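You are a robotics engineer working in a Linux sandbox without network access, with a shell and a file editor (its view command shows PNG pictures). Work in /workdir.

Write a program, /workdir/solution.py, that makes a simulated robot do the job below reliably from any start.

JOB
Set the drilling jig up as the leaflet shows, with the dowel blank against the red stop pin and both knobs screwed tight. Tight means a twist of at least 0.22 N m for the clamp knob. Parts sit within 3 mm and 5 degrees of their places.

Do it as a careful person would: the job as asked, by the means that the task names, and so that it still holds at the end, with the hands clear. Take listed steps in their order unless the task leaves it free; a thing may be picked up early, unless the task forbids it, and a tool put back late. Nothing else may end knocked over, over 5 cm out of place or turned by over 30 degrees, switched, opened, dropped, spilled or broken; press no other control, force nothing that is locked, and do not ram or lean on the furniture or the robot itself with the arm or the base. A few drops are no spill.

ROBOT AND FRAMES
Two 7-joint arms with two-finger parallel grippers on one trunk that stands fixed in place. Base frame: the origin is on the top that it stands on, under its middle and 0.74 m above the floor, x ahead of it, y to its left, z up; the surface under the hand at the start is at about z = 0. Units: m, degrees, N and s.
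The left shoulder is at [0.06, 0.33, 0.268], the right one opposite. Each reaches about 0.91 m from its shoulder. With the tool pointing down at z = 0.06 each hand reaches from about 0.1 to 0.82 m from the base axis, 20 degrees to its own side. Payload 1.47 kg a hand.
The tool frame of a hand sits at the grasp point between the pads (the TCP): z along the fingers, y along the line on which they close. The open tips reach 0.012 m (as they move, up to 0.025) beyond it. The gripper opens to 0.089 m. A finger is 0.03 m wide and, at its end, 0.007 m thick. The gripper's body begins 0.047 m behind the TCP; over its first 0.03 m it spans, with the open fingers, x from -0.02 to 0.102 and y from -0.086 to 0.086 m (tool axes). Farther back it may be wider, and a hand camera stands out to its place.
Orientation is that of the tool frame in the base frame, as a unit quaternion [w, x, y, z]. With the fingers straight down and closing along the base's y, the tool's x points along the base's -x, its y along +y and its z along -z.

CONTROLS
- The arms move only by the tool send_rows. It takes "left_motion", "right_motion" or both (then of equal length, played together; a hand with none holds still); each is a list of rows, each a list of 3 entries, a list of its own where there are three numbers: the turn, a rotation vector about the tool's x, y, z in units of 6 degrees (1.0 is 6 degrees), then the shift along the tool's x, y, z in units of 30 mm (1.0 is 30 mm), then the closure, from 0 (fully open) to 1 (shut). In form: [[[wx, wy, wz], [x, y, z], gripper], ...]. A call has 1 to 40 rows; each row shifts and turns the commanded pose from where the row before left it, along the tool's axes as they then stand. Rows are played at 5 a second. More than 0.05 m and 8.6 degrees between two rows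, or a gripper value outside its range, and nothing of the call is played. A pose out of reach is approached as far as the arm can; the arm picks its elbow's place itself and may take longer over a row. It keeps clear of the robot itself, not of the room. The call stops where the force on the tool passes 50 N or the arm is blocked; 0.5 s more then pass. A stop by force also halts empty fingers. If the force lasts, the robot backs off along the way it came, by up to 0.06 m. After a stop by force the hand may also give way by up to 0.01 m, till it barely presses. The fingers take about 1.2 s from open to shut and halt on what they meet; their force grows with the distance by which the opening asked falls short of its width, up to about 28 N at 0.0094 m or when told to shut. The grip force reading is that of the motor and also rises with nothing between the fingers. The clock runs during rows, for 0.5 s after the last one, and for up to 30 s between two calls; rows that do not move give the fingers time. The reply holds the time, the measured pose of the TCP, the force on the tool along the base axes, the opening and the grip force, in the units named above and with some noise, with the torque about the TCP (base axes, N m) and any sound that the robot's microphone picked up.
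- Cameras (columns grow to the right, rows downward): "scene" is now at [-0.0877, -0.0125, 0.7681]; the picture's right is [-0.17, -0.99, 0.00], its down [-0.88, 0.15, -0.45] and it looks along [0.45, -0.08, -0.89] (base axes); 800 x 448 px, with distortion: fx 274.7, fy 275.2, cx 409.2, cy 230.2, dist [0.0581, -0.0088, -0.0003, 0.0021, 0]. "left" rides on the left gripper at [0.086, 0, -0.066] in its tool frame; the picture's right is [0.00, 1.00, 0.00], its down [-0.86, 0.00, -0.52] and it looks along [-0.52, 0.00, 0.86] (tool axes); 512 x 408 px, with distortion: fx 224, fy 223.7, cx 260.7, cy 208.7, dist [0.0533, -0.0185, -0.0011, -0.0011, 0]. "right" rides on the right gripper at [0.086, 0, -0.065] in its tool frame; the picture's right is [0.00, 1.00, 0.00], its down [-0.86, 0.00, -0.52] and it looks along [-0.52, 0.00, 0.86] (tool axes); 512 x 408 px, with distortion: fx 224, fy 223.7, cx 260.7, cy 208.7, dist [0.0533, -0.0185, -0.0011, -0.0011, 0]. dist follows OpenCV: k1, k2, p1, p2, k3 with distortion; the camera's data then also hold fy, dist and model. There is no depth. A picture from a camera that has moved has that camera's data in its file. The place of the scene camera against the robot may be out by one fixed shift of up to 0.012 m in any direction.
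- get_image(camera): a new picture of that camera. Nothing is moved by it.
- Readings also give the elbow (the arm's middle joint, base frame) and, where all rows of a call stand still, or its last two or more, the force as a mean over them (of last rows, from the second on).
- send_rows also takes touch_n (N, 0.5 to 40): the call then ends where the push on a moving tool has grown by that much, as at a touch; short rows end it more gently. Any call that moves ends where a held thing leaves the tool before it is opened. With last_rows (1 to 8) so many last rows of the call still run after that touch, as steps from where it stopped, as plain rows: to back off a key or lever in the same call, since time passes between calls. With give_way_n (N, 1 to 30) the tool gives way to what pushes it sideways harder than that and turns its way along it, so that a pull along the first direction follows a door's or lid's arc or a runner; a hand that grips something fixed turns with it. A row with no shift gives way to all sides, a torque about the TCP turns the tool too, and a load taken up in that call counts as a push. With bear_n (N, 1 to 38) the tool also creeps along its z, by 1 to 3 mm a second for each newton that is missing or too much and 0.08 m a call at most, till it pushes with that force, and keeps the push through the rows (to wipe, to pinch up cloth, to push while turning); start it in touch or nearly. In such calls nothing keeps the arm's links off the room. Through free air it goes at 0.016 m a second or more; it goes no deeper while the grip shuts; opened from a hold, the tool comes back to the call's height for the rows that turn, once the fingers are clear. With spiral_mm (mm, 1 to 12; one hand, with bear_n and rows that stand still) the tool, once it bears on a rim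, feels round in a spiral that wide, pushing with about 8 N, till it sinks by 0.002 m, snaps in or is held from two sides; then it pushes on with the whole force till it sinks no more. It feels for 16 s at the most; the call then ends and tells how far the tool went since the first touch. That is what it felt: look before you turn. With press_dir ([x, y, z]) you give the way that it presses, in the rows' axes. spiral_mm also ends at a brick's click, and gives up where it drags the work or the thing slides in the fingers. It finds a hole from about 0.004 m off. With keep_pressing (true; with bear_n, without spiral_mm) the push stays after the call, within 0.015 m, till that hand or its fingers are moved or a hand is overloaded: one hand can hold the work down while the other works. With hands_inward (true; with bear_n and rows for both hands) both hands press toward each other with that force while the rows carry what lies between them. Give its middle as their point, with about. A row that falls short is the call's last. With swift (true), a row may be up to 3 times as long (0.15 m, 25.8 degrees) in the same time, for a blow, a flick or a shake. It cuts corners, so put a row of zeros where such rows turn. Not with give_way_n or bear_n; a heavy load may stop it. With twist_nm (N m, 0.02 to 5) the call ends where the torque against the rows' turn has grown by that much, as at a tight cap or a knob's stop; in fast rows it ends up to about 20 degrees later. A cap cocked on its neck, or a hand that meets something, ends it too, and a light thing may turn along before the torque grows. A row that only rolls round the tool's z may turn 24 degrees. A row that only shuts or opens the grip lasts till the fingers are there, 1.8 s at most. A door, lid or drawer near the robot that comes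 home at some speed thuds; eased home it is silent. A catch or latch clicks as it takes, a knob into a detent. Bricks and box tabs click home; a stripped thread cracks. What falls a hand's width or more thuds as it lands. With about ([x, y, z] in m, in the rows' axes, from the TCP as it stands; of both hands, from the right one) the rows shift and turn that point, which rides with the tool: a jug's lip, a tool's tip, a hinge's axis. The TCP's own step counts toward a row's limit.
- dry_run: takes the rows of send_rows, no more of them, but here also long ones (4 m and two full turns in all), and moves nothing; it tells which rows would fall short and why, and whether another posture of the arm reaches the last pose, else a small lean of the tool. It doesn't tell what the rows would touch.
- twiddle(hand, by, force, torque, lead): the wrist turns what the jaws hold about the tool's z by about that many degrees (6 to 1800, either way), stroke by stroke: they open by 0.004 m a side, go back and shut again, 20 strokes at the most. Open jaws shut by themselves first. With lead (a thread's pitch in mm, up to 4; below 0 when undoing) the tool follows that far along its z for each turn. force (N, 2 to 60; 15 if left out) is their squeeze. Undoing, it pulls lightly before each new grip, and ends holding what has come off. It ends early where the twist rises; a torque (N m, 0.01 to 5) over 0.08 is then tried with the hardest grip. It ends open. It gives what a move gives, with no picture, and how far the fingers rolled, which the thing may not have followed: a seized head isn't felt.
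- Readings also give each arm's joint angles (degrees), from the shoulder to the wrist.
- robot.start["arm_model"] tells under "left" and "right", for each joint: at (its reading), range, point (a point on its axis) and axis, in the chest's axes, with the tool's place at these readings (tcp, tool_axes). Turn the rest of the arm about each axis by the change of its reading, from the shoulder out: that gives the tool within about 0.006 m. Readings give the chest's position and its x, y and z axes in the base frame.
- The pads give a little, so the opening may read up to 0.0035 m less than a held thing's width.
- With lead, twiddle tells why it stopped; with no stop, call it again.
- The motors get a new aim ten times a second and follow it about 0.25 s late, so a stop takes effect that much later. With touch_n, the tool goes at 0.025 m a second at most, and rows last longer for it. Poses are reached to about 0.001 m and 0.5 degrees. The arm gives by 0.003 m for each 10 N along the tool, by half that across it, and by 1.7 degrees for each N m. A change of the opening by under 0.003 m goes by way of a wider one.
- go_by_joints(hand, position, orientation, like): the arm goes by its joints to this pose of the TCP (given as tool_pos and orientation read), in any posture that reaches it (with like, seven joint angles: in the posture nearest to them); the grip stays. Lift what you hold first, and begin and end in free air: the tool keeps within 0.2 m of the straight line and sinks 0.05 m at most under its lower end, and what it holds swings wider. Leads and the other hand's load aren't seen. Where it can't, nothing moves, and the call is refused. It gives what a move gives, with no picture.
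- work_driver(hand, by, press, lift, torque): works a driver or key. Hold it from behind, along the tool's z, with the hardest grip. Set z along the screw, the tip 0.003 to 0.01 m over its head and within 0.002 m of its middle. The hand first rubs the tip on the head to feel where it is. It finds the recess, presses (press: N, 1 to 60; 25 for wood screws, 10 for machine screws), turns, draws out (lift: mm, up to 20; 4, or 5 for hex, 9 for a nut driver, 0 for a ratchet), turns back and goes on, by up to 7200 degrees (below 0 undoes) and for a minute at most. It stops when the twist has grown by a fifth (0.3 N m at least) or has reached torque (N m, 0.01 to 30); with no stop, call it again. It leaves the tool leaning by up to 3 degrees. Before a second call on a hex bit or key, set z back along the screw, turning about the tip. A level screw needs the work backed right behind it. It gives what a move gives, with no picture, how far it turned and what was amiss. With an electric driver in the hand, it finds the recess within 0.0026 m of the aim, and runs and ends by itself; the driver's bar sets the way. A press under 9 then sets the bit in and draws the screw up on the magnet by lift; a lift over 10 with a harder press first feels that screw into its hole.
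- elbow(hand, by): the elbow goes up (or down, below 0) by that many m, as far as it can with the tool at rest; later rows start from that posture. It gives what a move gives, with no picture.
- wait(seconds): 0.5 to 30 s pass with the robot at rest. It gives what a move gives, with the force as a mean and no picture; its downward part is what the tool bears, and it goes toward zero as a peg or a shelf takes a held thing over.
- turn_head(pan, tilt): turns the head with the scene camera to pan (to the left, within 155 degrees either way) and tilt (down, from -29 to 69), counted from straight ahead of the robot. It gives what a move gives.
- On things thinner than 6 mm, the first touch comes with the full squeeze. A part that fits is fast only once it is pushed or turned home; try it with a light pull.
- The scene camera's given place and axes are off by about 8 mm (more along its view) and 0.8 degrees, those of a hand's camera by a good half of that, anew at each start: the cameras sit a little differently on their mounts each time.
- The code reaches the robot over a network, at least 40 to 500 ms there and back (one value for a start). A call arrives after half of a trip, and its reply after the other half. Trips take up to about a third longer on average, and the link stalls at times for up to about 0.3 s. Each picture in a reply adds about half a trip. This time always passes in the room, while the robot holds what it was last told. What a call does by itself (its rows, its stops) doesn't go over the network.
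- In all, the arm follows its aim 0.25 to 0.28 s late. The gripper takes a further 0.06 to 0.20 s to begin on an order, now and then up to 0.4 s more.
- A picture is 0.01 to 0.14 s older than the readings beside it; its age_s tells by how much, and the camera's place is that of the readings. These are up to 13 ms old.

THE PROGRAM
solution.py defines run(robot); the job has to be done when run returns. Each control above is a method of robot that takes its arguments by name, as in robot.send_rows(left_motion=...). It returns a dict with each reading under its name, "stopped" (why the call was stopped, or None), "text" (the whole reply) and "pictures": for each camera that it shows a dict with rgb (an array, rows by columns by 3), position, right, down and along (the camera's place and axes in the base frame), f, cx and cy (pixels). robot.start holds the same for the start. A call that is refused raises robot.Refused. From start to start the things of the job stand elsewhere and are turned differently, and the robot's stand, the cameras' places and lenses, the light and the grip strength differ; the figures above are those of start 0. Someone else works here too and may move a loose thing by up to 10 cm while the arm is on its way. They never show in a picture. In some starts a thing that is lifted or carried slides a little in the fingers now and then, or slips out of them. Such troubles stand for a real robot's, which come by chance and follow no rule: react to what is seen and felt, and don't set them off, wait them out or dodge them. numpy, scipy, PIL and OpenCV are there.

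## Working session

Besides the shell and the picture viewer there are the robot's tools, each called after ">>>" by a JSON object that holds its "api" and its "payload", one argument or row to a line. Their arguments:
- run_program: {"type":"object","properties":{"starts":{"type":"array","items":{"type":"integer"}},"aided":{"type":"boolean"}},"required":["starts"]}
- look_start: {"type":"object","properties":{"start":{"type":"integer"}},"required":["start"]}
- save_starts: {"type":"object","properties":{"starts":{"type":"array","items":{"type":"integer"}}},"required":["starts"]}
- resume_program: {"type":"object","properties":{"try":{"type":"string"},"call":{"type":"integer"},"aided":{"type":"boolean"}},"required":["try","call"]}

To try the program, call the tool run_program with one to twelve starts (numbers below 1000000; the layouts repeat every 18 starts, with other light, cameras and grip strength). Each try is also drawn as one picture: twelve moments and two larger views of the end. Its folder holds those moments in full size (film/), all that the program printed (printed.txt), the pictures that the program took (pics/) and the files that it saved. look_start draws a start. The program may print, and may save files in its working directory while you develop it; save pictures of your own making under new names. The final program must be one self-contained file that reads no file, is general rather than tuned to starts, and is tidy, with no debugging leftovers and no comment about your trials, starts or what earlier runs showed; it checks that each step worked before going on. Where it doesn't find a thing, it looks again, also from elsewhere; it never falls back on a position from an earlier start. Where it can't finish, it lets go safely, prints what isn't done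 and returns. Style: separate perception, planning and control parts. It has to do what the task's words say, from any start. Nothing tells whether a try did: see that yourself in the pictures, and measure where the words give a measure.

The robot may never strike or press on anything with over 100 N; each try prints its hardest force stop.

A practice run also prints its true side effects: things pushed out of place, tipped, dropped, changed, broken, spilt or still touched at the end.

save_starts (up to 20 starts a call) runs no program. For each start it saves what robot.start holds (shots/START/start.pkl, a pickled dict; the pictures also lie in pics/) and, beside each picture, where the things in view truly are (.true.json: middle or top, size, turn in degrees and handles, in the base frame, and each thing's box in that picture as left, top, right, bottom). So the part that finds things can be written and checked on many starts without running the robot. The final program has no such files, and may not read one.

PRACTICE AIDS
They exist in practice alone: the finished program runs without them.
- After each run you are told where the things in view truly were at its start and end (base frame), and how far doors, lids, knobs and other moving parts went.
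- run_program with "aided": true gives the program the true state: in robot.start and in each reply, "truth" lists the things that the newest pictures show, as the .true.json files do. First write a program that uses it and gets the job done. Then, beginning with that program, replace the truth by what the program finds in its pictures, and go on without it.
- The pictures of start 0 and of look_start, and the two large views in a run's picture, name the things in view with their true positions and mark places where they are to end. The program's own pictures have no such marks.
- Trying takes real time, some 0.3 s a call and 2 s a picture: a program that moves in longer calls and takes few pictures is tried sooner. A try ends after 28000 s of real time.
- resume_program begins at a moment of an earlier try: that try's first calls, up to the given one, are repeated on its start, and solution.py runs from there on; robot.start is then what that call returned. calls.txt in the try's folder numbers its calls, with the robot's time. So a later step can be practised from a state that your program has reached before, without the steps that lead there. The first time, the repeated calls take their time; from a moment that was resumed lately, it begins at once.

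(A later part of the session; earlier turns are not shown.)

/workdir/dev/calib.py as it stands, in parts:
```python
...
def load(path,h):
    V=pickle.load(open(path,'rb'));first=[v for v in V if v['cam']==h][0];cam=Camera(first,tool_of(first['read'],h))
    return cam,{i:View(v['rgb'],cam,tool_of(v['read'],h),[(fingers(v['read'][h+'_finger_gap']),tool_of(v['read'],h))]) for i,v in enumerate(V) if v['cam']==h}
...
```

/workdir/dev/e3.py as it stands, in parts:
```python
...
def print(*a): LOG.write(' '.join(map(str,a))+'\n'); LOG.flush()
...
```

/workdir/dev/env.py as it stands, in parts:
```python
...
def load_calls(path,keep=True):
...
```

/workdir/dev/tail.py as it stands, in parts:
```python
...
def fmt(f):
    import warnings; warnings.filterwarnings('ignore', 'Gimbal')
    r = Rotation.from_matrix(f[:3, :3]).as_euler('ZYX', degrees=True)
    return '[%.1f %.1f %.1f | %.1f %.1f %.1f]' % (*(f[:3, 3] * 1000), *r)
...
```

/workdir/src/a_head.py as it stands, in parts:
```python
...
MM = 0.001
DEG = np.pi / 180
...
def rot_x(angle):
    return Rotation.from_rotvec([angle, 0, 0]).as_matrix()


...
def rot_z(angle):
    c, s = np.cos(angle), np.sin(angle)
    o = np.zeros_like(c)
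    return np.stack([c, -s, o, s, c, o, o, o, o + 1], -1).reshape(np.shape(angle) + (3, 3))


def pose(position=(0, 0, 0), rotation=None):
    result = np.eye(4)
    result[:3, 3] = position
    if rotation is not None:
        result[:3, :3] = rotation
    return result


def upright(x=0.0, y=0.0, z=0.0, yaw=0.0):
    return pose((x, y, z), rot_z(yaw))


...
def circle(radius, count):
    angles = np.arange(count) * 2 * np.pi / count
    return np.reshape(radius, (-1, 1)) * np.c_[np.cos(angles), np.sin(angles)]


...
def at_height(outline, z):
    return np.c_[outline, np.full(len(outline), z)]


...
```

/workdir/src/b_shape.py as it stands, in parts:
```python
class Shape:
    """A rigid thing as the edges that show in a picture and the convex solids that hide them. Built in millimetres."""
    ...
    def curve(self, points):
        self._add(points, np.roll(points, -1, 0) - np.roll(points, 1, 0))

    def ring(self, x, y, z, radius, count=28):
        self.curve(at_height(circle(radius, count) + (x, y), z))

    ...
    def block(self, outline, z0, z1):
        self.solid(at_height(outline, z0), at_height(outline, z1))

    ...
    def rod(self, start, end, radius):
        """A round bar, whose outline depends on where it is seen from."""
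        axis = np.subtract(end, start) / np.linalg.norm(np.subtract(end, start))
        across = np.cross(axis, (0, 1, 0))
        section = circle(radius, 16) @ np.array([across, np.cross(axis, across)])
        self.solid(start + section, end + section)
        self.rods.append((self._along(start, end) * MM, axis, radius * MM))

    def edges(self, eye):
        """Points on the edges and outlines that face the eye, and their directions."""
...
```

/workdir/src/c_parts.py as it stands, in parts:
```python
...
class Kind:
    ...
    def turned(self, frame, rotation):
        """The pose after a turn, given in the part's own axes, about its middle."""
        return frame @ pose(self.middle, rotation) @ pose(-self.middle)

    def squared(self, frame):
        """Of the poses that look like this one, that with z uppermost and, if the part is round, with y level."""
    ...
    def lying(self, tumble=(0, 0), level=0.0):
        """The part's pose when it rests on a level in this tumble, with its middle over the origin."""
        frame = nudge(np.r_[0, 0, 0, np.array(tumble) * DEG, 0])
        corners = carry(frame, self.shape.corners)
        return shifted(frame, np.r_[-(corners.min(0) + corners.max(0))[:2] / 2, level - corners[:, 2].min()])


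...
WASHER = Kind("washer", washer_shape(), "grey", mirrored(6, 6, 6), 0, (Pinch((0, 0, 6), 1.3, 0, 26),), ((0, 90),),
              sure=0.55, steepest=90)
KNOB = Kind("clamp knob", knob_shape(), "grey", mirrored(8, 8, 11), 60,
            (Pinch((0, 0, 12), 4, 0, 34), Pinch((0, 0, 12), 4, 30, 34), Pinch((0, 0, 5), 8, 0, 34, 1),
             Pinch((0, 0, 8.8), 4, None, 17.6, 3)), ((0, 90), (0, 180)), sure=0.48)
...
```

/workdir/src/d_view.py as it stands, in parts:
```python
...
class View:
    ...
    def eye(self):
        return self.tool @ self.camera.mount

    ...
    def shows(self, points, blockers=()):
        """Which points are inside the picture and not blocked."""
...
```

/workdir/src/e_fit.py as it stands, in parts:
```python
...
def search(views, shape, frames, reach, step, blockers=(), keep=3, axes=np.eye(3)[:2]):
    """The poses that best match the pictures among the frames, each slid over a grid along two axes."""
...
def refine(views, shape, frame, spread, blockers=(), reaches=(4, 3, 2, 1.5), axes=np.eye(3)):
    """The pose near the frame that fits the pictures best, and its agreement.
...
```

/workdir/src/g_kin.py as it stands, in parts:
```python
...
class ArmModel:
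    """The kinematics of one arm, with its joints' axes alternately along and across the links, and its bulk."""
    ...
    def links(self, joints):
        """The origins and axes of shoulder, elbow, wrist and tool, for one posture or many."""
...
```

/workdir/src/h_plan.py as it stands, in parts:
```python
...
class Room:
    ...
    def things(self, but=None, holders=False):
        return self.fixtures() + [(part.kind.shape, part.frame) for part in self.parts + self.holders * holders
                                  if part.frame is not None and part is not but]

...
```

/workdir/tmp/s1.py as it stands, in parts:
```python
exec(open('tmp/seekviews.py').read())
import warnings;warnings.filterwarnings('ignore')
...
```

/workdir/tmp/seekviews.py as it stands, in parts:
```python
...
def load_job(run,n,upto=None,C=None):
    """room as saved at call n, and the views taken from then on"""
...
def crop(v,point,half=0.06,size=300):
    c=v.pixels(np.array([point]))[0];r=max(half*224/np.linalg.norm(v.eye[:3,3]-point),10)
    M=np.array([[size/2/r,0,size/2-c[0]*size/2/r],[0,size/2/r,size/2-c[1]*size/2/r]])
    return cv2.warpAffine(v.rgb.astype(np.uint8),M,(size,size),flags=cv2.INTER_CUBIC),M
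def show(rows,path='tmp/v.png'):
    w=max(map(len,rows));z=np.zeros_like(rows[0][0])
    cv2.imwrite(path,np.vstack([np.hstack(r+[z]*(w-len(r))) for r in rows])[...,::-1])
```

```bash
cd /workdir && sed -n '490,504p;536,547p;607,622p' runs/020_start311/log.txt | grep -v option | cut -c1-250; echo; sed -n '644,657p;690,740p' runs/020_start312/log.txt | grep -v option | cut -c1-250; sed -n '104,122p' runs/020_start311/log.txt | grep -v option | cut -c1-250
```

```text
  #274 go_by R cpu2 t674 [306.0 -373.4 439.8 | -10.0 -0.1 179.7] gap88.3 F[-0.5 -0.2 -0.5] M[-0.03 0.01 0.0] J[28 -43 -19 114 -14 106 20] 
  #275 send_ R t675 [306.0 -373.5 439.9 | -10.0 -0.1 179.8] gap88.3 F[0.3 -0.5 -0.6] M[0.0 -0.01 0.02] J[28 -43 -19 114 -14 106 20] n2 
  #276 send_ L t677 [334.9 -148.8 149.6 | -90.0 0.1 -179.8] gap33.1 F[-0.1 0.1 -0.3] M[-0.01 0.02 0.0] J[57 20 4 104 -2 56 -29] n2 
 go left [192.1 -218.2 105.1 | -30.0 -58.0 180.0] [  41.   34.   55.  125. -107.   70.  134.] route 2
  #277 go_by L t679 [207.1 -186.4 183.4 | -104.3 -1.1 -164.9] gap33.1 F[0.3 -0.1 0.3] M[0.0 -0.01 0.04] J[45 13 36 114 -27 51 -9] 
  #278 go_by L t681 [222.2 -166.2 114.5 | -71.6 -16.5 -145.9] gap33.1 F[0.5 0.5 -0.7] M[-0.03 -0.03 -0.06] J[44 23 44 119 -66 60 62] 
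  #279 go_by L t684 [191.7 -218.4 105.4 | -30.2 -57.9 -179.7] gap33.1 F[0.3 -0.5 0.5] M[-0.03 -0.02 -0.02] J[42 33 53 125 -106 69 134] 
  #280 send_ L t685 [191.7 -218.5 105.3 | -30.4 -57.9 -179.6] gap33.1 F[0.4 1.0 -0.3] M[0.02 0.04 0.01] J[42 33 53 125 -106 69 134] n2 
  #281 get_i L 
 seen [210.0 -228.3 30.3 | 150.0 0.0 -180.0] [-0.7 0.2 0.0 | 0.0 -0.0 -0.0] 0.7 sight 1.05
  #282 send_ L t687 [192.9 -218.7 105.2 | -30.4 -57.9 -179.6] gap33.1 F[-0.1 -1.1 -0.4] M[-0.01 -0.01 -0.01] J[42 33 53 125 -106 69 134] n4 
  #283 send_ L t692 [193.2 -218.9 26.5 | -30.4 -57.9 -179.6] gap33.1 F[0.2 -0.6 -1.0] M[-0.01 -0.02 -0.01] J[48 44 46 122 -115 73 141] n21 {touch_n: 5}
  #284 send_ L t693 [193.1 -218.8 26.6 | -30.4 -57.9 -179.6] gap27.3 F[-1.1 0.8 -1.0] M[-0.04 0.02 -0.01] J[48 44 46 122 -115 73 141] n2 
!! the left hand missed the drill bushing
  #285 send_ L t694 [193.1 -218.8 26.6 | -30.4 -57.9 -179.6] gap35.2 F[0.7 -0.2 -0.9] M[0.01 0.02 0.01] J[48 44 46 122 -115 73 141] n2 
  #304 go_by R t759 [615.7 -390.5 374.1 | 57.6 -18.3 119.9] gap33.9 F[-0.2 0.1 -0.6] M[0.03 0.02 0.02] J[6 -14 -12 129 -80 16 16] 
  #305 go_by R t760 [498.6 -266.1 178.8 | 101.1 -15.9 143.5] gap33.9 F[0.7 0.2 0.2] M[0.01 -0.04 0.0] J[2 1 -17 137 -113 -30 13] OFF[ 7. -0. -7.  0.  0.  0. -0.] 
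  #306 go_by R t762 [219.3 -245.9 175.1 | 119.7 -58.1 180.0] gap33.9 F[0.0 -0.1 -0.4] M[0.02 0.0 0.01] J[-15 16 -8 144 -146 -76 11] 
  #307 go_by R t764 [219.9 -245.3 104.8 | 119.8 -58.1 -179.9] gap33.9 F[0.6 0.5 -0.2] M[0.05 0.0 0.0] J[-14 30 -10 143 -143 -68 1] 
  #308 send_ R t765 [219.9 -245.1 105.1 | 119.9 -58.0 -180.0] gap33.9 F[-0.1 0.2 -0.3] M[-0.01 -0.01 0.0] J[-14 29 -10 143 -143 -68 1] n2 
  #309 get_i R 
 seen [209.4 -227.8 30.3 | -60.0 0.0 180.0] [-0.5 -0.3 0.0 | -0.0 -0.0 0.0] 0.73 sight 1.05
  #310 send_ R t767 [219.9 -245.1 105.1 | 119.9 -58.0 -180.0] gap33.9 F[0.7 0.3 -0.2] M[-0.01 0.01 0.0] J[-14 29 -10 143 -143 -68 1] n4 
  #311 send_ R t772 [218.8 -244.4 26.3 | 119.9 -58.0 -180.0] gap33.9 F[0.0 -0.3 -0.1] M[0.03 -0.02 -0.01] J[-17 45 -9 138 -139 -60 -8] n21 {touch_n: 5}
  #312 send_ R t773 [218.8 -244.3 26.3 | 119.8 -57.9 180.0] gap27.7 F[-0.1 0.6 1.0] M[0.01 0.02 -0.02] J[-17 45 -9 138 -139 -60 -8] n2 
!! the right hand missed the drill bushing
  #313 send_ R t774 [218.8 -244.3 26.3 | 119.9 -58.1 179.9] gap35.9 F[-0.3 0.9 0.4] M[0.02 0.0 0.02] J[-17 45 -9 138 -139 -60 -8] n2 
XX spot cpu 43 [ 209. -228.   15.] truth [(array([ 209., -228.,   16.]), array([ 0., 31.]), 165.0), (array([ 519., -456.,   16.]), array([ 0., 31.]), -163.0)]
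== 353 drill bushing
 go right [229.5 -315.1 440.0 | 5.0 0.0 180.0] [154. -85.  -9. 109. -21. 154. 130.] route 3
  #354 go_by R cpu49 t904 [379.9 -259.9 227.4 | 41.0 -17.8 165.6] gap88.5 F[0.4 0.8 0.6] M[0.02 -0.03 -0.02] J[9 -47 6 163 0 42 -24] 
  #355 go_by R t905 [513.3 -325.6 258.4 | -16.0 -43.8 -171.7] gap88.5 F[-0.3 0.2 -0.4] M[0.01 -0.01 -0.01] J[-8 -26 10 158 -1 4 16] 
  #356 go_by R t907 [376.7 -102.3 242.3 | -0.0 -23.9 -172.1] gap88.8 F[-0.8 0.7 -0.6] M[0.0 -0.03 0.0] J[31 -33 7 153 -7 36 42] 
  #357 go_by R t909 [172.1 -57.6 254.9 | 14.7 -12.1 176.5] gap88.6 F[-0.5 -0.2 -0.3] M[-0.01 0.0 -0.04] J[70 -40 5 148 -10 69 63] 
  #358 go_by R t910 [52.3 -149.6 297.7 | 27.5 -13.8 160.4] gap88.7 F[-0.4 0.1 -0.7] M[0.01 -0.03 0.01] J[108 -46 4 143 -13 101 85] 
  #359 go_by R t912 [68.0 -247.7 366.5 | 42.8 -27.8 146.9] gap88.3 F[0.2 0.6 -0.5] M[0.01 -0.01 -0.01] J[147 -53 1 138 -19 134 104] OFF[-8. -0.  4.  0. -0. -2. -6.] 
  #360 go_by R t915 [156.8 -225.2 400.6 | 18.2 -0.0 162.7] gap88.3 F[0.1 0.9 0.2] M[-0.04 0.01 -0.01] J[95 -53 -11 126 -17 122 64] OFF[-60.  32.  -2.  17.   4. -32. -66.]  the right upper arm leant on something, up to 84 N hardest press of base, trun
!! the right arm was stopped (right hand): the arm was blocked; the commanded pose is now the measured one
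== 360 drill bushing

  #372 send_ R cpu44 t976 [353.8 -235.2 199.8 | 80.3 -0.2 179.9] gap46.4 F[-0.1 0.5 0.2] M[-0.02 0.01 0.02] J[-3 -32 19 150 12 62 -73] n2 
 go right [312.2 -254.5 107.4 | 6.5 30.0 -180.0] [ -8.  -4.  22. 142.   5.  72.   4.] route 1
  #373 go_by R t979 [311.9 -254.5 107.2 | 6.3 30.1 179.9] gap46.4 F[-0.4 0.3 0.1] M[0.03 -0.01 0.01] J[-8 -4 22 142 5 72 4] 
  #374 send_ R t980 [311.8 -254.5 107.4 | 6.4 30.1 179.9] gap46.4 F[1.0 0.0 0.3] M[-0.02 0.02 -0.03] J[-8 -4 22 142 5 72 4] n2 
  #375 get_i R 
 seen [301.6 -256.2 17.6 | -175.4 0.0 180.0] [1.0 -0.5 -0.0 | 1.9 -0.0 -0.0] 0.61 sight 1.0
  #376 send_ R t983 [311.9 -255.6 107.5 | 4.4 30.1 179.9] gap46.4 F[-0.4 0.5 -0.3] M[0.05 -0.02 0.0] J[-9 -4 22 142 6 72 5] n4 
  #377 send_ R t988 [311.6 -255.5 29.0 | 4.4 30.1 179.9] gap46.4 F[0.3 -0.4 0.3] M[0.01 -0.01 0.03] J[-8 9 21 145 2 57 8] n21 {touch_n: 5}
  #378 send_ R t990 [312.4 -255.4 29.3 | 4.4 30.0 180.0] gap19.5 F[0.5 1.0 1.5] M[0.08 -0.05 0.01] J[-8 9 21 145 2 57 8] n2 
  #379 send_ R t992 [312.4 -255.5 29.3 | 4.4 30.0 180.0] gap19.5 F[0.6 0.7 1.1] M[0.05 -0.02 -0.05] J[-8 9 21 145 2 57 8] n2 
!! the right hand missed the clamp knob
  #380 send_ R t995 [312.0 -256.3 109.5 | 4.4 30.1 179.9] gap19.5 F[-0.2 0.2 0.2] M[0.01 -0.01 -0.02] J[-8 -4 21 142 6 72 5] n14 
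  #396 go_by L t1053 [371.5 103.6 298.7 | -56.0 -10.6 166.0] gap46.3 F[0.4 -0.1 -0.3] M[0.03 -0.01 0.01] J[20 -21 5 128 20 72 -39] 
  #397 go_by L t1055 [337.3 -99.4 225.1 | -94.5 -31.0 165.1] gap46.3 F[-0.2 -0.3 0.8] M[0.03 0.01 -0.03] J[33 3 12 120 40 56 -76] 
  #398 go_by L t1057 [225.7 -241.3 106.3 | -128.7 -44.9 179.8] gap46.3 F[-0.5 0.8 -0.6] M[-0.02 -0.01 0.01] J[47 27 19 113 60 38 -114] 
  #399 send_ L t1058 [226.0 -241.2 106.9 | -128.7 -45.0 179.9] gap46.3 F[-0.5 -0.1 -0.5] M[-0.05 0.02 0.02] J[47 27 19 113 60 38 -115] n2 
  #400 get_i L 
 seen [215.7 -253.7 17.6 | 63.1 -0.0 180.0] [-0.2 -0.6 0.0 | -11.7 0.0 -0.0] 0.63 sight 0.84
  #401 send_ L t1062 [223.1 -239.6 106.3 | -116.7 -45.1 179.7] gap46.3 F[-0.1 0.4 -0.5] M[0.02 0.01 -0.03] J[48 24 22 118 72 27 -114] n6 
  #402 send_ L t1067 [222.8 -238.8 27.4 | -116.7 -45.1 179.7] gap46.3 F[0.1 -0.3 -0.5] M[0.03 -0.02 -0.03] J[46 36 24 115 81 22 -129] n21 {touch_n: 5}
  #403 send_ L t1069 [223.0 -239.0 28.2 | -116.9 -45.2 179.8] gap33.1 F[0.6 -1.4 1.7] M[-0.08 -0.06 0.02] J[46 36 24 115 82 22 -130] n2 
  #404 send_ L t1072 [223.2 -239.4 105.6 | -116.7 -45.1 179.7] gap33.1 F[0.3 0.7 0.1] M[0.02 0.01 0.0] J[46 24 23 118 72 26 -114] n14 
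 go left [180.0 -95.9 110.8 | -90.1 45.0 -180.0] [ 73.  40.   9.  83. -12. 102.  -6.] route 2
  #405 go_by L t1075 [151.0 -202.7 123.2 | -108.8 -26.2 147.6] gap33.1 F[-0.3 -1.2 -0.3] M[0.0 -0.04 0.01] J[54 26 14 107 40 61 -74] 
  #406 go_by L t1077 [191.0 -64.6 145.8 | -105.8 25.0 146.1] gap33.1 F[-0.1 0.2 -0.8] M[0.01 0.03 -0.01] J[63 28 2 96 10 96 -35] 
  #407 go_by L t1079 [179.8 -95.6 110.6 | -90.2 44.9 179.7] gap33.1 F[-0.2 -0.3 0.0] M[0.01 0.02 0.04] J[72 40 9 83 -12 102 -6] 
  #408 send_ L t1080 [179.7 -95.7 110.6 | -90.3 44.9 179.5] gap33.1 F[0.0 0.7 0.2] M[0.02 0.01 -0.01] J[72 40 9 83 -12 102 -6] n2 
  #409 get_i L 
   in hand [-0.2 -0.0 0.6 | 0.0 0.0 -0.0] 0.17 [-0.1 -0.1 5.2 | -0.0 -0.0 -0.0] 0.16 [-0.2 -0.0 3.1 | 0.0 7.9 -0.0] 0.52
   at [77.3 -0.4  2.8] entry 5.0
  #410 send_ L t1083 [180.0 -95.8 112.3 | -89.9 36.9 -180.0] gap33.1 F[0.1 -0.3 -0.6] M[0.0 -0.02 -0.01] J[70 33 10 93 -11 92 -6] n5 
  #411 send_ L t1088 [179.8 -96.2 44.3 | -89.9 36.9 -180.0] gap33.1 F[-0.3 0.2 -0.3] M[0.03 -0.01 0.05] J[70 39 10 95 -12 84 -5] n18 {touch_n: 4}
  #412 send_ L t1090 [179.9 -96.1 36.7 | -89.9 36.9 -180.0] gap33.1 F[-0.5 0.1 0.2] M[0.02 0.01 0.01] J[70 40 10 95 -12 83 -5] n17 {touch_n: 3} row 9: TOUCH
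   at [ 1.7 -0.1  0. ] entry 5.0
   at [ 1.7 -0.1  0. ] entry 5.0
  #413 send_ L t1092 [179.9 -96.1 36.7 | -89.9 36.9 -180.0] gap40.7 F[0.0 0.6 0.7] M[0.0 0.0 0.02] J[70 40 10 95 -12 83 -5] n2 
  #414 send_ L t1096 [180.4 -96.6 109.3 | -89.9 36.9 -180.0] gap40.7 F[-0.5 -0.5 -0.5] M[0.0 0.03 0.01] J[70 33 10 93 -11 92 -6] n13 
== 414 clamp knob
  #415 send_ L cpu1 t1099 [180.4 -96.5 109.3 | -89.9 36.9 -180.0] gap46.2 F[0.1 0.2 0.2] M[0.02 -0.01 0.03] J[70 33 10 93 -11 92 -6] n2 
 go left [180.0 -55.4 104.7 | -90.1 -60.0 -180.0] [ 48.  24.   2. 168. -36. -69.  -9.] route 3
  #416 go_by L t1100 [180.1 -96.6 179.1 | -90.0 36.8 180.0] gap46.2 F[-0.8 -0.1 -0.6] M[-0.02 -0.03 0.02] J[70 28 11 88 -11 101 -7] 
  #417 go_by L t1102 [266.0 -126.8 113.9 | -85.8 11.9 -172.8] gap46.2 F[0.0 0.8 0.1] M[0.01 0.0 -0.02] J[50 22 22 108 -20 62 -4] 
  #418 go_by L t1104 [296.9 -138.2 100.0 | -88.3 -13.2 -169.4] gap46.2 F[-0.6 0.0 -0.5] M[-0.02 0.0 -0.01] J[32 15 31 129 -29 24 -1] 
  #419 go_by L t1106 [260.2 -117.3 122.9 | -93.4 -36.9 -169.4] gap46.2 F[-0.4 0.5 -0.2] M[0.0 0.01 0.03] J[12 8 43 150 -36 -15 0] 
  #420 go_by L t1108 [179.7 -55.6 174.5 | -89.9 -60.1 -179.9] gap46.2 F[0.0 0.5 0.0] M[0.01 0.0 0.03] J[2 1 44 171 -47 -53 6] OFF[ 9. -0. -9.  0.  1. -0.  0.] 
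  #421 go_by L t1110 [177.4 -65.6 163.6 | -82.6 -64.3 171.7] gap46.2 F[-0.1 0.9 0.1] M[-0.04 -0.02 0.0] J[20 13 28 169 -41 -61 -2] 
  #422 go_by L t1111 [180.5 -55.7 104.8 | -89.7 -60.1 179.4] gap46.2 F[0.2 0.1 0.4] M[0.0 0.01 0.01] J[47 24 3 168 -36 -69 -9] 
  #423 send_ L t1113 [180.3 -55.6 105.0 | -89.6 -60.0 179.5] gap46.2 F[0.1 1.0 -0.3] M[-0.01 0.02 -0.01] J[47 24 3 168 -36 -68 -9] n2 
  #424 get_i L 
 seen [183.3 -89.2 16.7 | -87.4 -90.0 0.0] [0.0 3.3 -4.4 | 0.0 -0.0 2.6] 0.23 sight 1.09
!! the clamp knob isn't where it was
 go left [416.1 159.4 101.2 | 15.7 -0.0 -180.0] [ 26.  -2.   0. 143.   0.  40.  41.] route 1
  #54 go_by L cpu88 t115 [416.3 159.3 101.2 | 15.7 -0.2 -179.9] gap88.6 F[-0.3 0.1 0.2] M[-0.01 0.03 -0.04] J[40 -2 -14 143 -1 39 42] OFF[ 14.  -0. -14.   0.  -1.  -0.   1.] 
  #55 send_ L t116 [416.3 159.2 101.1 | 15.6 -0.2 -179.9] gap88.6 F[-0.3 -0.9 -0.3] M[0.0 0.02 0.0] J[40 -2 -14 143 -1 40 42] n2 
  #56 get_i L 
 seen [416.5 159.5 -0.0 | -74.3 0.0 -0.0] [0.0 0.4 -0.0 | 0.0 0.0 -0.0] 0.67 sight 1.15
  #57 send_ L t118 [416.3 159.2 101.1 | 15.6 -0.2 -179.9] gap88.6 F[0.7 0.2 1.6] M[0.01 -0.04 -0.01] J[40 -2 -14 143 -1 40 42] n4 
  #58 send_ L t123 [417.0 159.9 23.5 | 15.7 -0.1 -179.9] gap88.6 F[0.2 -0.3 -0.1] M[-0.03 0.02 -0.03] J[39 10 -13 145 5 25 38] n21 {touch_n: 5}
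  #59 send_ L t125 [417.0 159.9 23.5 | 15.7 -0.2 -179.9] gap69.0 F[-0.5 -0.3 0.2] M[-0.02 0.02 0.0] J[39 10 -13 145 5 25 38] n2 
  #60 send_ L t126 [417.0 159.9 23.5 | 15.7 -0.2 -179.9] gap69.0 F[-0.4 -0.5 -0.3] M[0.0 0.02 -0.01] J[39 10 -13 145 5 25 38] n2 
!! the left hand missed the backer
  #61 send_ L t129 [416.2 159.6 100.2 | 15.7 -0.2 -179.9] gap69.0 F[0.0 -0.3 1.0] M[0.0 0.03 0.01] J[39 -2 -13 143 -1 39 42] n14 
== 61 backer
  #62 send_ L t132 [416.2 159.6 100.1 | 15.7 -0.2 -179.9] gap89.0 F[-0.4 0.1 -0.7] M[0.02 -0.01 0.0] J[39 -2 -13 143 -1 39 42] n2 
 go left [415.0 174.1 200.0 | -85.6 -0.0 180.0] [ 24. -14.   0. 136.   0.  58. -62.] route 1
  #63 go_by L t134 [415.2 174.4 200.0 | -85.7 -0.2 -179.8] gap89.0 F[1.3 -0.1 0.4] M[-0.01 -0.03 0.0] J[23 -14 0 136 0 57 -62] 
  #64 send_ L t136 [415.1 174.3 199.8 | -85.5 -0.1 -179.9] gap89.0 F[0.0 -0.7 0.5] M[0.06 0.02 0.03] J[23 -14 0 136 0 57 -62] n2 
```

```bash
cd /workdir && grep -n "leant" runs/02*/log.txt runs/01[6-9]*/log.txt | cut -c1-40,200-600 | head; cat > tmp/v2.py <<'EOF'
exec(open('tmp/seekviews.py').read())
import warnings;warnings.filterwarnings('ignore')
print(sorted(int(f.split('_')[-1][:-4]) for f in glob.glob('runs/020_start312/state_*.pkl'))[-12:])
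C=load_calls('runs/020_start312')
job,V=load_job('020_start312',414,upto=500,C=C)
pt=np.array([181,-82,16])*MM
V=[v for v in V if v.shows(pt[None])[0] and np.linalg.norm(v.eye[:3,3]-pt)<0.35]
print([v.n for v in V])
pickle.dump((V[:8],job.room.things(job.room.parts[9])[1:2]),open('tmp/knobside.pkl','wb')) if 0 else None
rows=[[],[]]
f=KNOB.squared(upright(0.1805,-0.0827,0,np.pi/2)@KNOB.lying((0,90)))
for v in V[:6]:
    im,M=crop(v,pt,0.035,260);rows[0].append(im.copy())
    _,px,_=v.edges(KNOB.shape,f)
    for p in px: cv2.circle(im,tuple(np.int32(M@np.r_[p,1])),1,(255,0,0),-1)
    rows[1].append(im)
show(rows)
for spin in range(0,60,10):
    g=KNOB.turned(f,rot_z(spin*DEG));g,s=refine(V[1:4],KNOB.shape,g,[3*MM]*3+[0.1]*3);print(spin,fmt(g),round(s,2))
EOF
timeout 300 python3 tmp/v2.py
```

```text
runs/020_start311/log.txt:620:  #360 go_]  the right upper arm leant on something, up to 84 N hardest press of base, trunk or arm so far: 81 N stops so far: 1 stopped: the arm was blocked
[322, 332, 350, 361, 371, 380, 391, 414, 424, 567, 583, 658]
[424, 432, 435, 438, 441, 445, 448, 458, 461, 464, 492, 495, 498]
0 [181.0 -90.7 16.9 | 111.4 87.0 22.5] 0.33
10 [181.2 -90.9 16.9 | 170.1 78.9 81.5] 0.35
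20 [181.1 -90.8 16.6 | 173.4 70.1 82.9] 0.34
30 [180.8 -90.6 17.5 | 172.4 61.6 81.0] 0.32
40 [181.3 -90.7 17.5 | 174.1 50.8 82.4] 0.28
50 [181.9 -90.9 16.2 | 177.0 37.8 87.9] 0.33
```

View /workdir/tmp/v.png

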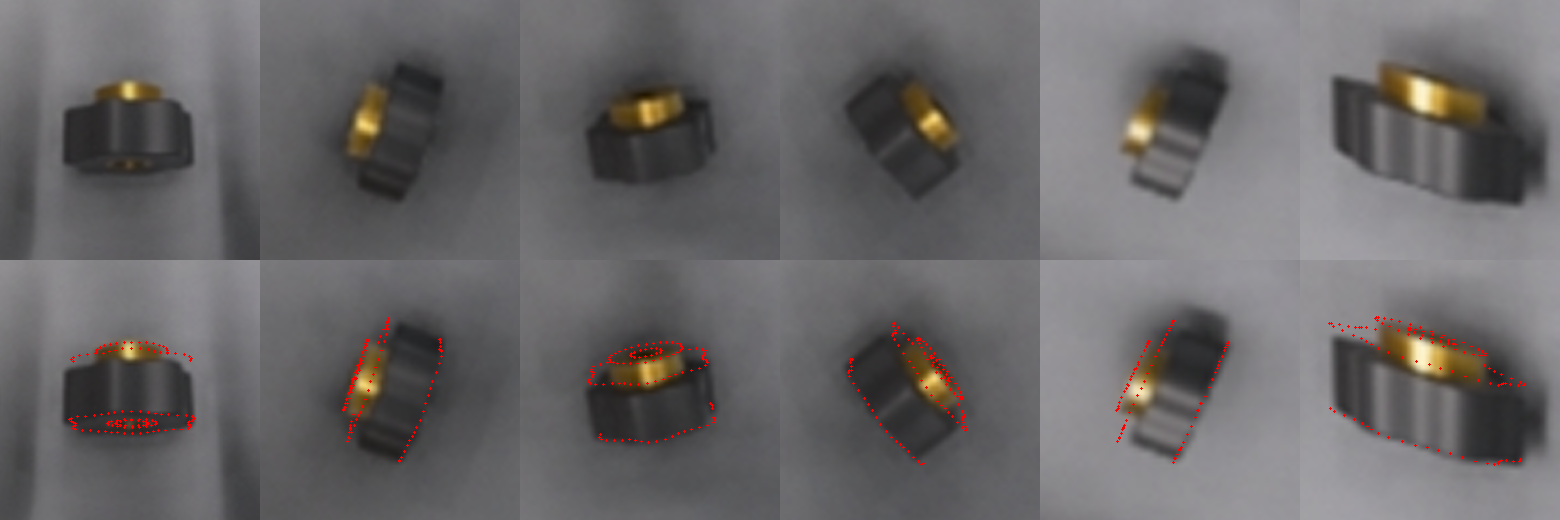

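```bash
cd /workdir && cat > tmp/v3.py <<'EOF'
exec(open('tmp/seekviews.py').read())
import warnings;warnings.filterwarnings('ignore')
C=load_calls('runs/020_start312')
job,V=load_job('020_start312',414,upto=500,C=C)
pt=np.array([181,-82,16])*MM
V=[v for v in V if v.shows(pt[None])[0] and np.linalg.norm(v.eye[:3,3]-pt)<0.3][:7]
job,U=load_job('020_start312',350,C=C);U=U[:3]
print(len(V),len(U))
def ks(z0=6,rc=9.3,top=17.6,rods=1,rl=5,lob=1):
    shape = Shape()
    lobes = circle(15.33 + 1.36 * np.cos(6 * np.arange(48) * 2 * np.pi / 48), 48)
    shape.curve(at_height(lobes, top)); shape.curve(at_height(lobes, z0))
    for z, radius in ((top, 6.1), (0, rc)):
        shape.ring(0, 0, z, radius, round(3.2 * radius)); shape.ring(0, 0, z, 4.0, 16)
    shape.block(lobes[::8]*0.93, z0, top)
    if rods:
        shape.rod((0,0,0),(0,0,z0),rc)
        if lob:
          for x,y in circle(16.7-rl,6): shape.rod((x,y,z0),(x,y,top),rl)
        else: shape.rod((0,0,z0),(0,0,top),15.8)
    else: shape.block(circle(rc, 12), 0, z0)
    return shape
f=KNOB.squared(upright(0.1805,-0.0827,0,np.pi/2)@KNOB.lying((0,90)))
u=upright(0.3025,-0.2556,0.0176,-113.5*DEG)@pose(rotation=rot_x(np.pi))
for kw in [dict(z0=3.3,rods=0)]+[dict(z0=z,rods=0) for z in (4.5,5.3,6,6.6)]+[dict(z0=5.6,rc=r,rods=0) for r in (8,8.6,9.3)]+[dict(z0=5.6,rc=8.8,rl=r) for r in (3,5)]+[dict(z0=5.6,rc=8.8,lob=0)]:
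    S=ks(**kw);R=[refine(V,S,KNOB.turned(f,rot_z(s*DEG)),[3*MM]*3+[0.1]*3) for s in (0,15,30,45)];g,s=max(R,key=lambda r:r[1])
    print(kw,fmt(g),np.round([r[1] for r in R],2),'flipped',round(refine(U,S,u,[2*MM]*2+[0,0,0,0.1])[1],2),flush=True)
EOF
timeout 400 python3 tmp/v3.py; sed -n 620p runs/020_start311/log.txt | cut -c150-; python3 - <<'EOF'
import pickle
f=open('/workdir/runs/020_start311/calls.pkl','rb')
for i in range(361):
    c=pickle.load(f)
print(c[1]);print(c[2]['text'][:1200])
EOF
```

```text
7 1
{'z0': 3.3, 'rods': 0} [180.8 -90.7 16.3 | 175.9 75.0 84.4] [0.31 0.34 0.33 0.3 ] flipped -0.0
{'z0': 4.5, 'rods': 0} [181.0 -90.6 15.4 | 173.2 75.0 82.4] [0.41 0.41 0.4  0.35] flipped -0.0
{'z0': 5.3, 'rods': 0} [181.2 -90.9 17.0 | 174.2 75.8 83.8] [0.41 0.41 0.41 0.35] flipped 0.0
{'z0': 6, 'rods': 0} [181.4 -91.0 17.6 | 157.4 84.1 66.6] [0.37 0.37 0.36 0.33] flipped -0.01
{'z0': 6.6, 'rods': 0} [181.3 -90.9 16.9 | 171.8 75.1 80.1] [0.31 0.32 0.29 0.26] flipped -0.01
{'z0': 5.6, 'rc': 8, 'rods': 0} [181.2 -91.1 17.9 | 169.4 81.8 79.0] [0.41 0.4  0.4  0.35] flipped -0.01
{'z0': 5.6, 'rc': 8.6, 'rods': 0} [181.5 -91.0 17.6 | 168.3 81.4 77.8] [0.4  0.4  0.4  0.34] flipped -0.0
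{'z0': 5.6, 'rc': 9.3, 'rods': 0} [181.3 -91.0 17.3 | 172.6 76.2 81.9] [0.39 0.39 0.39 0.35] flipped -0.01
{'z0': 5.6, 'rc': 8.8, 'rl': 3} [180.8 -91.0 16.0 | -178.1 81.0 90.8] [0.41 0.42 0.39 0.36] flipped -0.0
{'z0': 5.6, 'rc': 8.8, 'rl': 5} [181.1 -91.1 16.3 | 179.7 76.1 88.9] [0.41 0.42 0.41 0.36] flipped 0.01
{'z0': 5.6, 'rc': 8.8, 'lob': 0} [181.2 -91.1 16.7 | 178.0 76.1 87.3] [0.4  0.4  0.4  0.36] flipped -0.01
  17.   4. -32. -66.]  the right upper arm leant on something, up to 84 N hardest press of base, trunk or arm so far: 81 N stops so far: 1 stopped: the arm was blocked
{'hand': 'right', 'position': [np.float64(0.22945309867556626), np.float64(-0.3150835237329287), np.float64(0.44000000000000006)], 'like': [np.float64(154.44307106408877), np.float64(-84.71681241246016), np.float64(-8.753123417945634), np.float64(108.85714428289808), np.float64(-20.502918105740324), np.float64(154.3654314509296), np.float64(130.0)], 'orientation': [np.float64(6.95206257437232e-14), np.float64(0.9990482215818598), np.float64(0.04361938736528672), np.float64(-7.562983202721905e-14)]}
time_s: 915.0
left_tool_pos: [0.3091, 0.3089, 0.4397]
left_orientation: [0.001, 0.999, -0.044, 0.002]
left_wrist_force: [-0.6, 0.2, -0.2]
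left_ft_torque: [0.03, 0.01, -0.01]
left_finger_gap: 0.0887
left_grasp_force: 0.1
left_joint angles: [5.0, -38.5, -0.1, 114.8, 0.0, 103.5, -0.1]
left_elbow: [-0.0816, 0.3428, 0.5268]
right_tool_pos: [0.1568, -0.2252, 0.4006]
right_orientation: [0.148, 0.976, 0.156, 0.024]
right_wrist_force: [0.1, 0.9, 0.2]
right_ft_torque: [-0.04, 0.01, -0.01]
right_finger_gap: 0.0883
right_grasp_force: 0.0
right_joint angles: [94.6, -53.2, -10.8, 125.9, -16.9, 122.4, 64.0]
right_elbow: [0.0872, -0.5316, 0.4879]
the right upper arm leant on something, up to 84 N
chest position: [0.0001, 0.0001, 0.2679]
chest axes: [[1.0, 0.0, 0.0], [0.0, 1.0, 0.0], [0.0, 0.0, 1.0]]
head pan, tilt: [-10.3, 60.0]
hardest press of base, trunk or arm so far: 81 N
stops so far: 1
stopped (right hand): the arm was blocked; the commanded pose is now the measured one
```

```bash
cd /workdir && python3 - <<'EOF'
import re,glob,numpy as np,pickle
J={'L':[],'R':[]}
for f in glob.glob('runs/01[4-9]*/log.txt')+glob.glob('runs/02*/log.txt'):
    for l in open(f):
        m=re.search(r'go_by ([LR]).* J\[([-\d ]+)\]',l)
        if m:
            j=np.array(m.group(2).split(),float);J[m.group(1)].append(j)
            o=re.search(r'OFF\[([-\d .]+)\]',l)
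            if o:
                o=np.array(o.group(1).split(),float)
                if np.abs(o[[1,3,5]]).max()>8 or abs(o[0])>40: print(f[5:18],l[:16],j,o)
for k in J:
    a=np.array(J[k]);print(k,len(a));print(np.percentile(a,[0,0.2,1,99,99.8,100],axis=0).round())
s=pickle.load(open('shots/0/start.pkl','rb'));print(s['arm_model']['right']['range'])
EOF
```

```text
019_start300/   #402 go_by R t [-175.  -74.  -26.  114.   38.  134.    8.] [-34.  14. -10.  -4.  10.  19. -28.]
019_start300/   #410 go_by R t [-60. -66.  28. 132. -32. 152.  75.] [36. 22. -3. -6.  6. 23. 39.]
016_start219/   #254 go_by R t [-52.   0.  34. 126.   0.  54.  12.] [ 44.  -0. -44.  -0.   0.   0.  -0.]
020_start312/   #573 go_by R t [-30. -22.  49. 102. -62. 141.  16.] [ 54.  50.   0.  -7. -34.  42.  36.]
020_start312/   #575 go_by R t [-62. -44.  66. 103. -54.  93. -17.] [ 16.  26.   9.  -3. -25.  18.  17.]
020_start312/   #576 go_by R t [-61. -37.  78. 101. -64.  72. -28.] [ 12.  30.  13.  -4. -36.  22.  19.]
020_start311/   #360 go_by R t [ 95. -53. -11. 126. -17. 122.  64.] [-60.  32.  -2.  17.   4. -32. -66.]
L 1635
[[ -41.  -54.  -74.   33. -124.  -69. -139.]
 [ -24.  -52.  -32.   42.  -86.  -53. -131.]
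 [ -10.  -45.  -13.   44.  -41.   20. -123.]
 [  82.   55.   30.  155.   20.  104.  142.]
 [  91.   61.   51.  169.   45.  111.  148.]
 [ 109.   67.   61.  171.   60.  133.  151.]]
R 2316
[[-175.  -87. -155.   57. -152.  -76. -149.]
 [-148.  -82. -146.   64. -146.  -72. -135.]
 [ -85.  -69.  -72.   92. -109.  -40. -128.]
 [  85.   33.   38.  170.   72.  120.  139.]
 [ 125.   50.   52.  172.  140.  144.  140.]
 [ 147.   58.   78.  173.  156.  156.  144.]]
[[-175.0, 175.0], [-116.0, 118.0], [-175.0, 175.0], [-3.0, 181.0], [-175.0, 175.0], [-95.0, 178.0], [-175.0, 175.0]]
```

```bash
cd /workdir && cat > tmp/e1.py <<'EOF'
exec(open('dev/env.py').read())
import re
s=pickle.load(open('shots/0/start.pkl','rb'));A={k[0].upper():ArmModel(s['arm_model'][k],np.array(s['chest position'])) for k in ('left','right')}
R=[]
for f in glob.glob('runs/01[4-9]*/log.txt')+glob.glob('runs/02*/log.txt'):
    for l in open(f):
        m=re.search(r'go_by ([LR]).* J\[([-\d ]+)\] OFF\[([-\d .]+)\]',l)
        if m:
            j=np.array(m.group(2).split(),float);o=np.array(m.group(3).split(),float);a=A[m.group(1)]
            d=np.linalg.norm(a.links(j*DEG)[1][0]-a.links((j-o)*DEG)[1][0])
            R.append((round(d/MM),f[5:17],l[:10],(j-o).astype(int).tolist(),o.astype(int).tolist()))
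R.sort(reverse=True);print(len(R))
for r in R[:16]: print(*r)
EOF
python3 tmp/e1.py
```

```text
286
288 020_start311   #360 go_ [155, -85, -9, 109, -21, 154, 130] [-60, 32, -2, 17, 4, -32, -66]
262 020_start312   #573 go_ [-84, -72, 49, 109, -28, 99, -20] [54, 50, 0, -7, -34, 42, 36]
201 019_start300   #410 go_ [-96, -88, 31, 138, -38, 129, 36] [36, 22, -3, -6, 6, 23, 39]
169 019_start300   #402 go_ [-141, -88, -16, 118, 28, 115, 36] [-34, 14, -10, -4, 10, 19, -28]
140 020_start312   #576 go_ [-73, -67, 65, 105, -28, 50, -47] [12, 30, 13, -4, -36, 22, 19]
132 020_start312   #575 go_ [-78, -70, 57, 106, -29, 75, -34] [16, 26, 9, -3, -25, 18, 17]
33 016_start217   #196 go_ [-152, -83, 11, 110, 23, 152, -121] [7, 1, 2, 1, 2, -3, 9]
32 020_start311   #359 go_ [155, -53, -3, 138, -19, 136, 110] [-8, 0, 4, 0, 0, -2, -6]
32 016_start217   #195 go_ [-114, -72, 11, 110, 18, 141, -89] [7, 1, 0, 1, 0, -2, 7]
25 016_start229   #259 go_ [65, -85, -9, 109, -20, 155, 130] [-5, 1, -1, 1, -2, -2, -7]
24 020_start312   #517 go_ [-152, -65, 19, 78, -5, 127, -111] [6, 2, 3, 0, -4, 1, 5]
22 016_start229   #258 go_ [63, -71, -9, 92, -22, 158, 125] [-5, 1, -1, 0, -2, -2, -7]
9 020_start309   #162 go_ [106, 4, -81, 120, 45, 83, -126] [-6, -2, 7, 0, -1, -1, 1]
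6 019_start306   #154 go_ [73, 8, 0, 111, 0, 60, -61] [-8, 0, 8, 0, -2, 0, 1]
6 015_start112   #167 go_ [53, 9, 0, 111, -1, 60, 57] [-7, 0, 7, 0, -1, 0, 1]
5 020_start312   #505 go_ [75, -6, 0, 128, 0, 58, 87] [-9, 0, 9, 0, 1, 0, -1]
```

```bash
cd /workdir && grep -n "^==" runs/020_start312/log.txt | tail -16 | tr '\n' ' '; cat > tmp/v4.py <<'EOF'
exec(open('tmp/seekviews.py').read())
import warnings;warnings.filterwarnings('ignore')
C=load_calls('runs/020_start312')
rows=[]
job,V=load_job('020_start312',322,C=C);print([fmt(f) for f in job.room.leaflets],job.room.wall)
f=pose((0.5204,-0.1672,0.0076),Rotation.from_euler('ZYX',[180,-87.3,0],degrees=True).as_matrix())
r=[]
for v in V[:3]:
    im,M=crop(v,f[:3,3],0.04,260);r.append(im.copy())
    _,px,_=v.edges(WASHER.shape,f,job.room.things())
    for p in px: cv2.circle(im,tuple(np.int32(M@np.r_[p,1])),1,(255,0,0),-1)
    r.append(im)
rows.append(r)
job,V=load_job('020_start312',583,C=C)
f=pose((0.1328,-0.3366,0.0163),Rotation.from_euler('ZYX',[65.7,-27.5,-48.3],degrees=True).as_matrix())
r=[]
for v in V[-3:]:
    im,M=crop(v,f[:3,3],0.05,260);r.append(im.copy())
    _,px,_=v.edges(KNOB.shape,f,job.room.things())
    for p in px: cv2.circle(im,tuple(np.int32(M@np.r_[p,1])),1,(255,0,0),-1)
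    r.append(im)
rows.append(r)
show(rows)
EOF
timeout 300 python3 tmp/v4.py
```

```text
499:== 285 washer 533:== 307 washer 556:== 322 washer 572:== 332 washer 601:== 350 clamp knob 621:== 361 clamp knob 637:== 371 clamp knob 658:== 380 clamp knob 675:== 391 clamp knob 715:== 414 clamp knob 741:== 424 clamp knob 924:== 567 clamp knob 926:== 567 clamp knob 957:== 583 clamp knob 959:== 583 clamp knob 1070:== 658 clamp knob ['[525.8 632.2 0.0 | -0.6 0.0 -0.0]', '[524.4 -33.4 0.0 | 0.0 -0.0 -0.0]'] -0.47599999999999953
```

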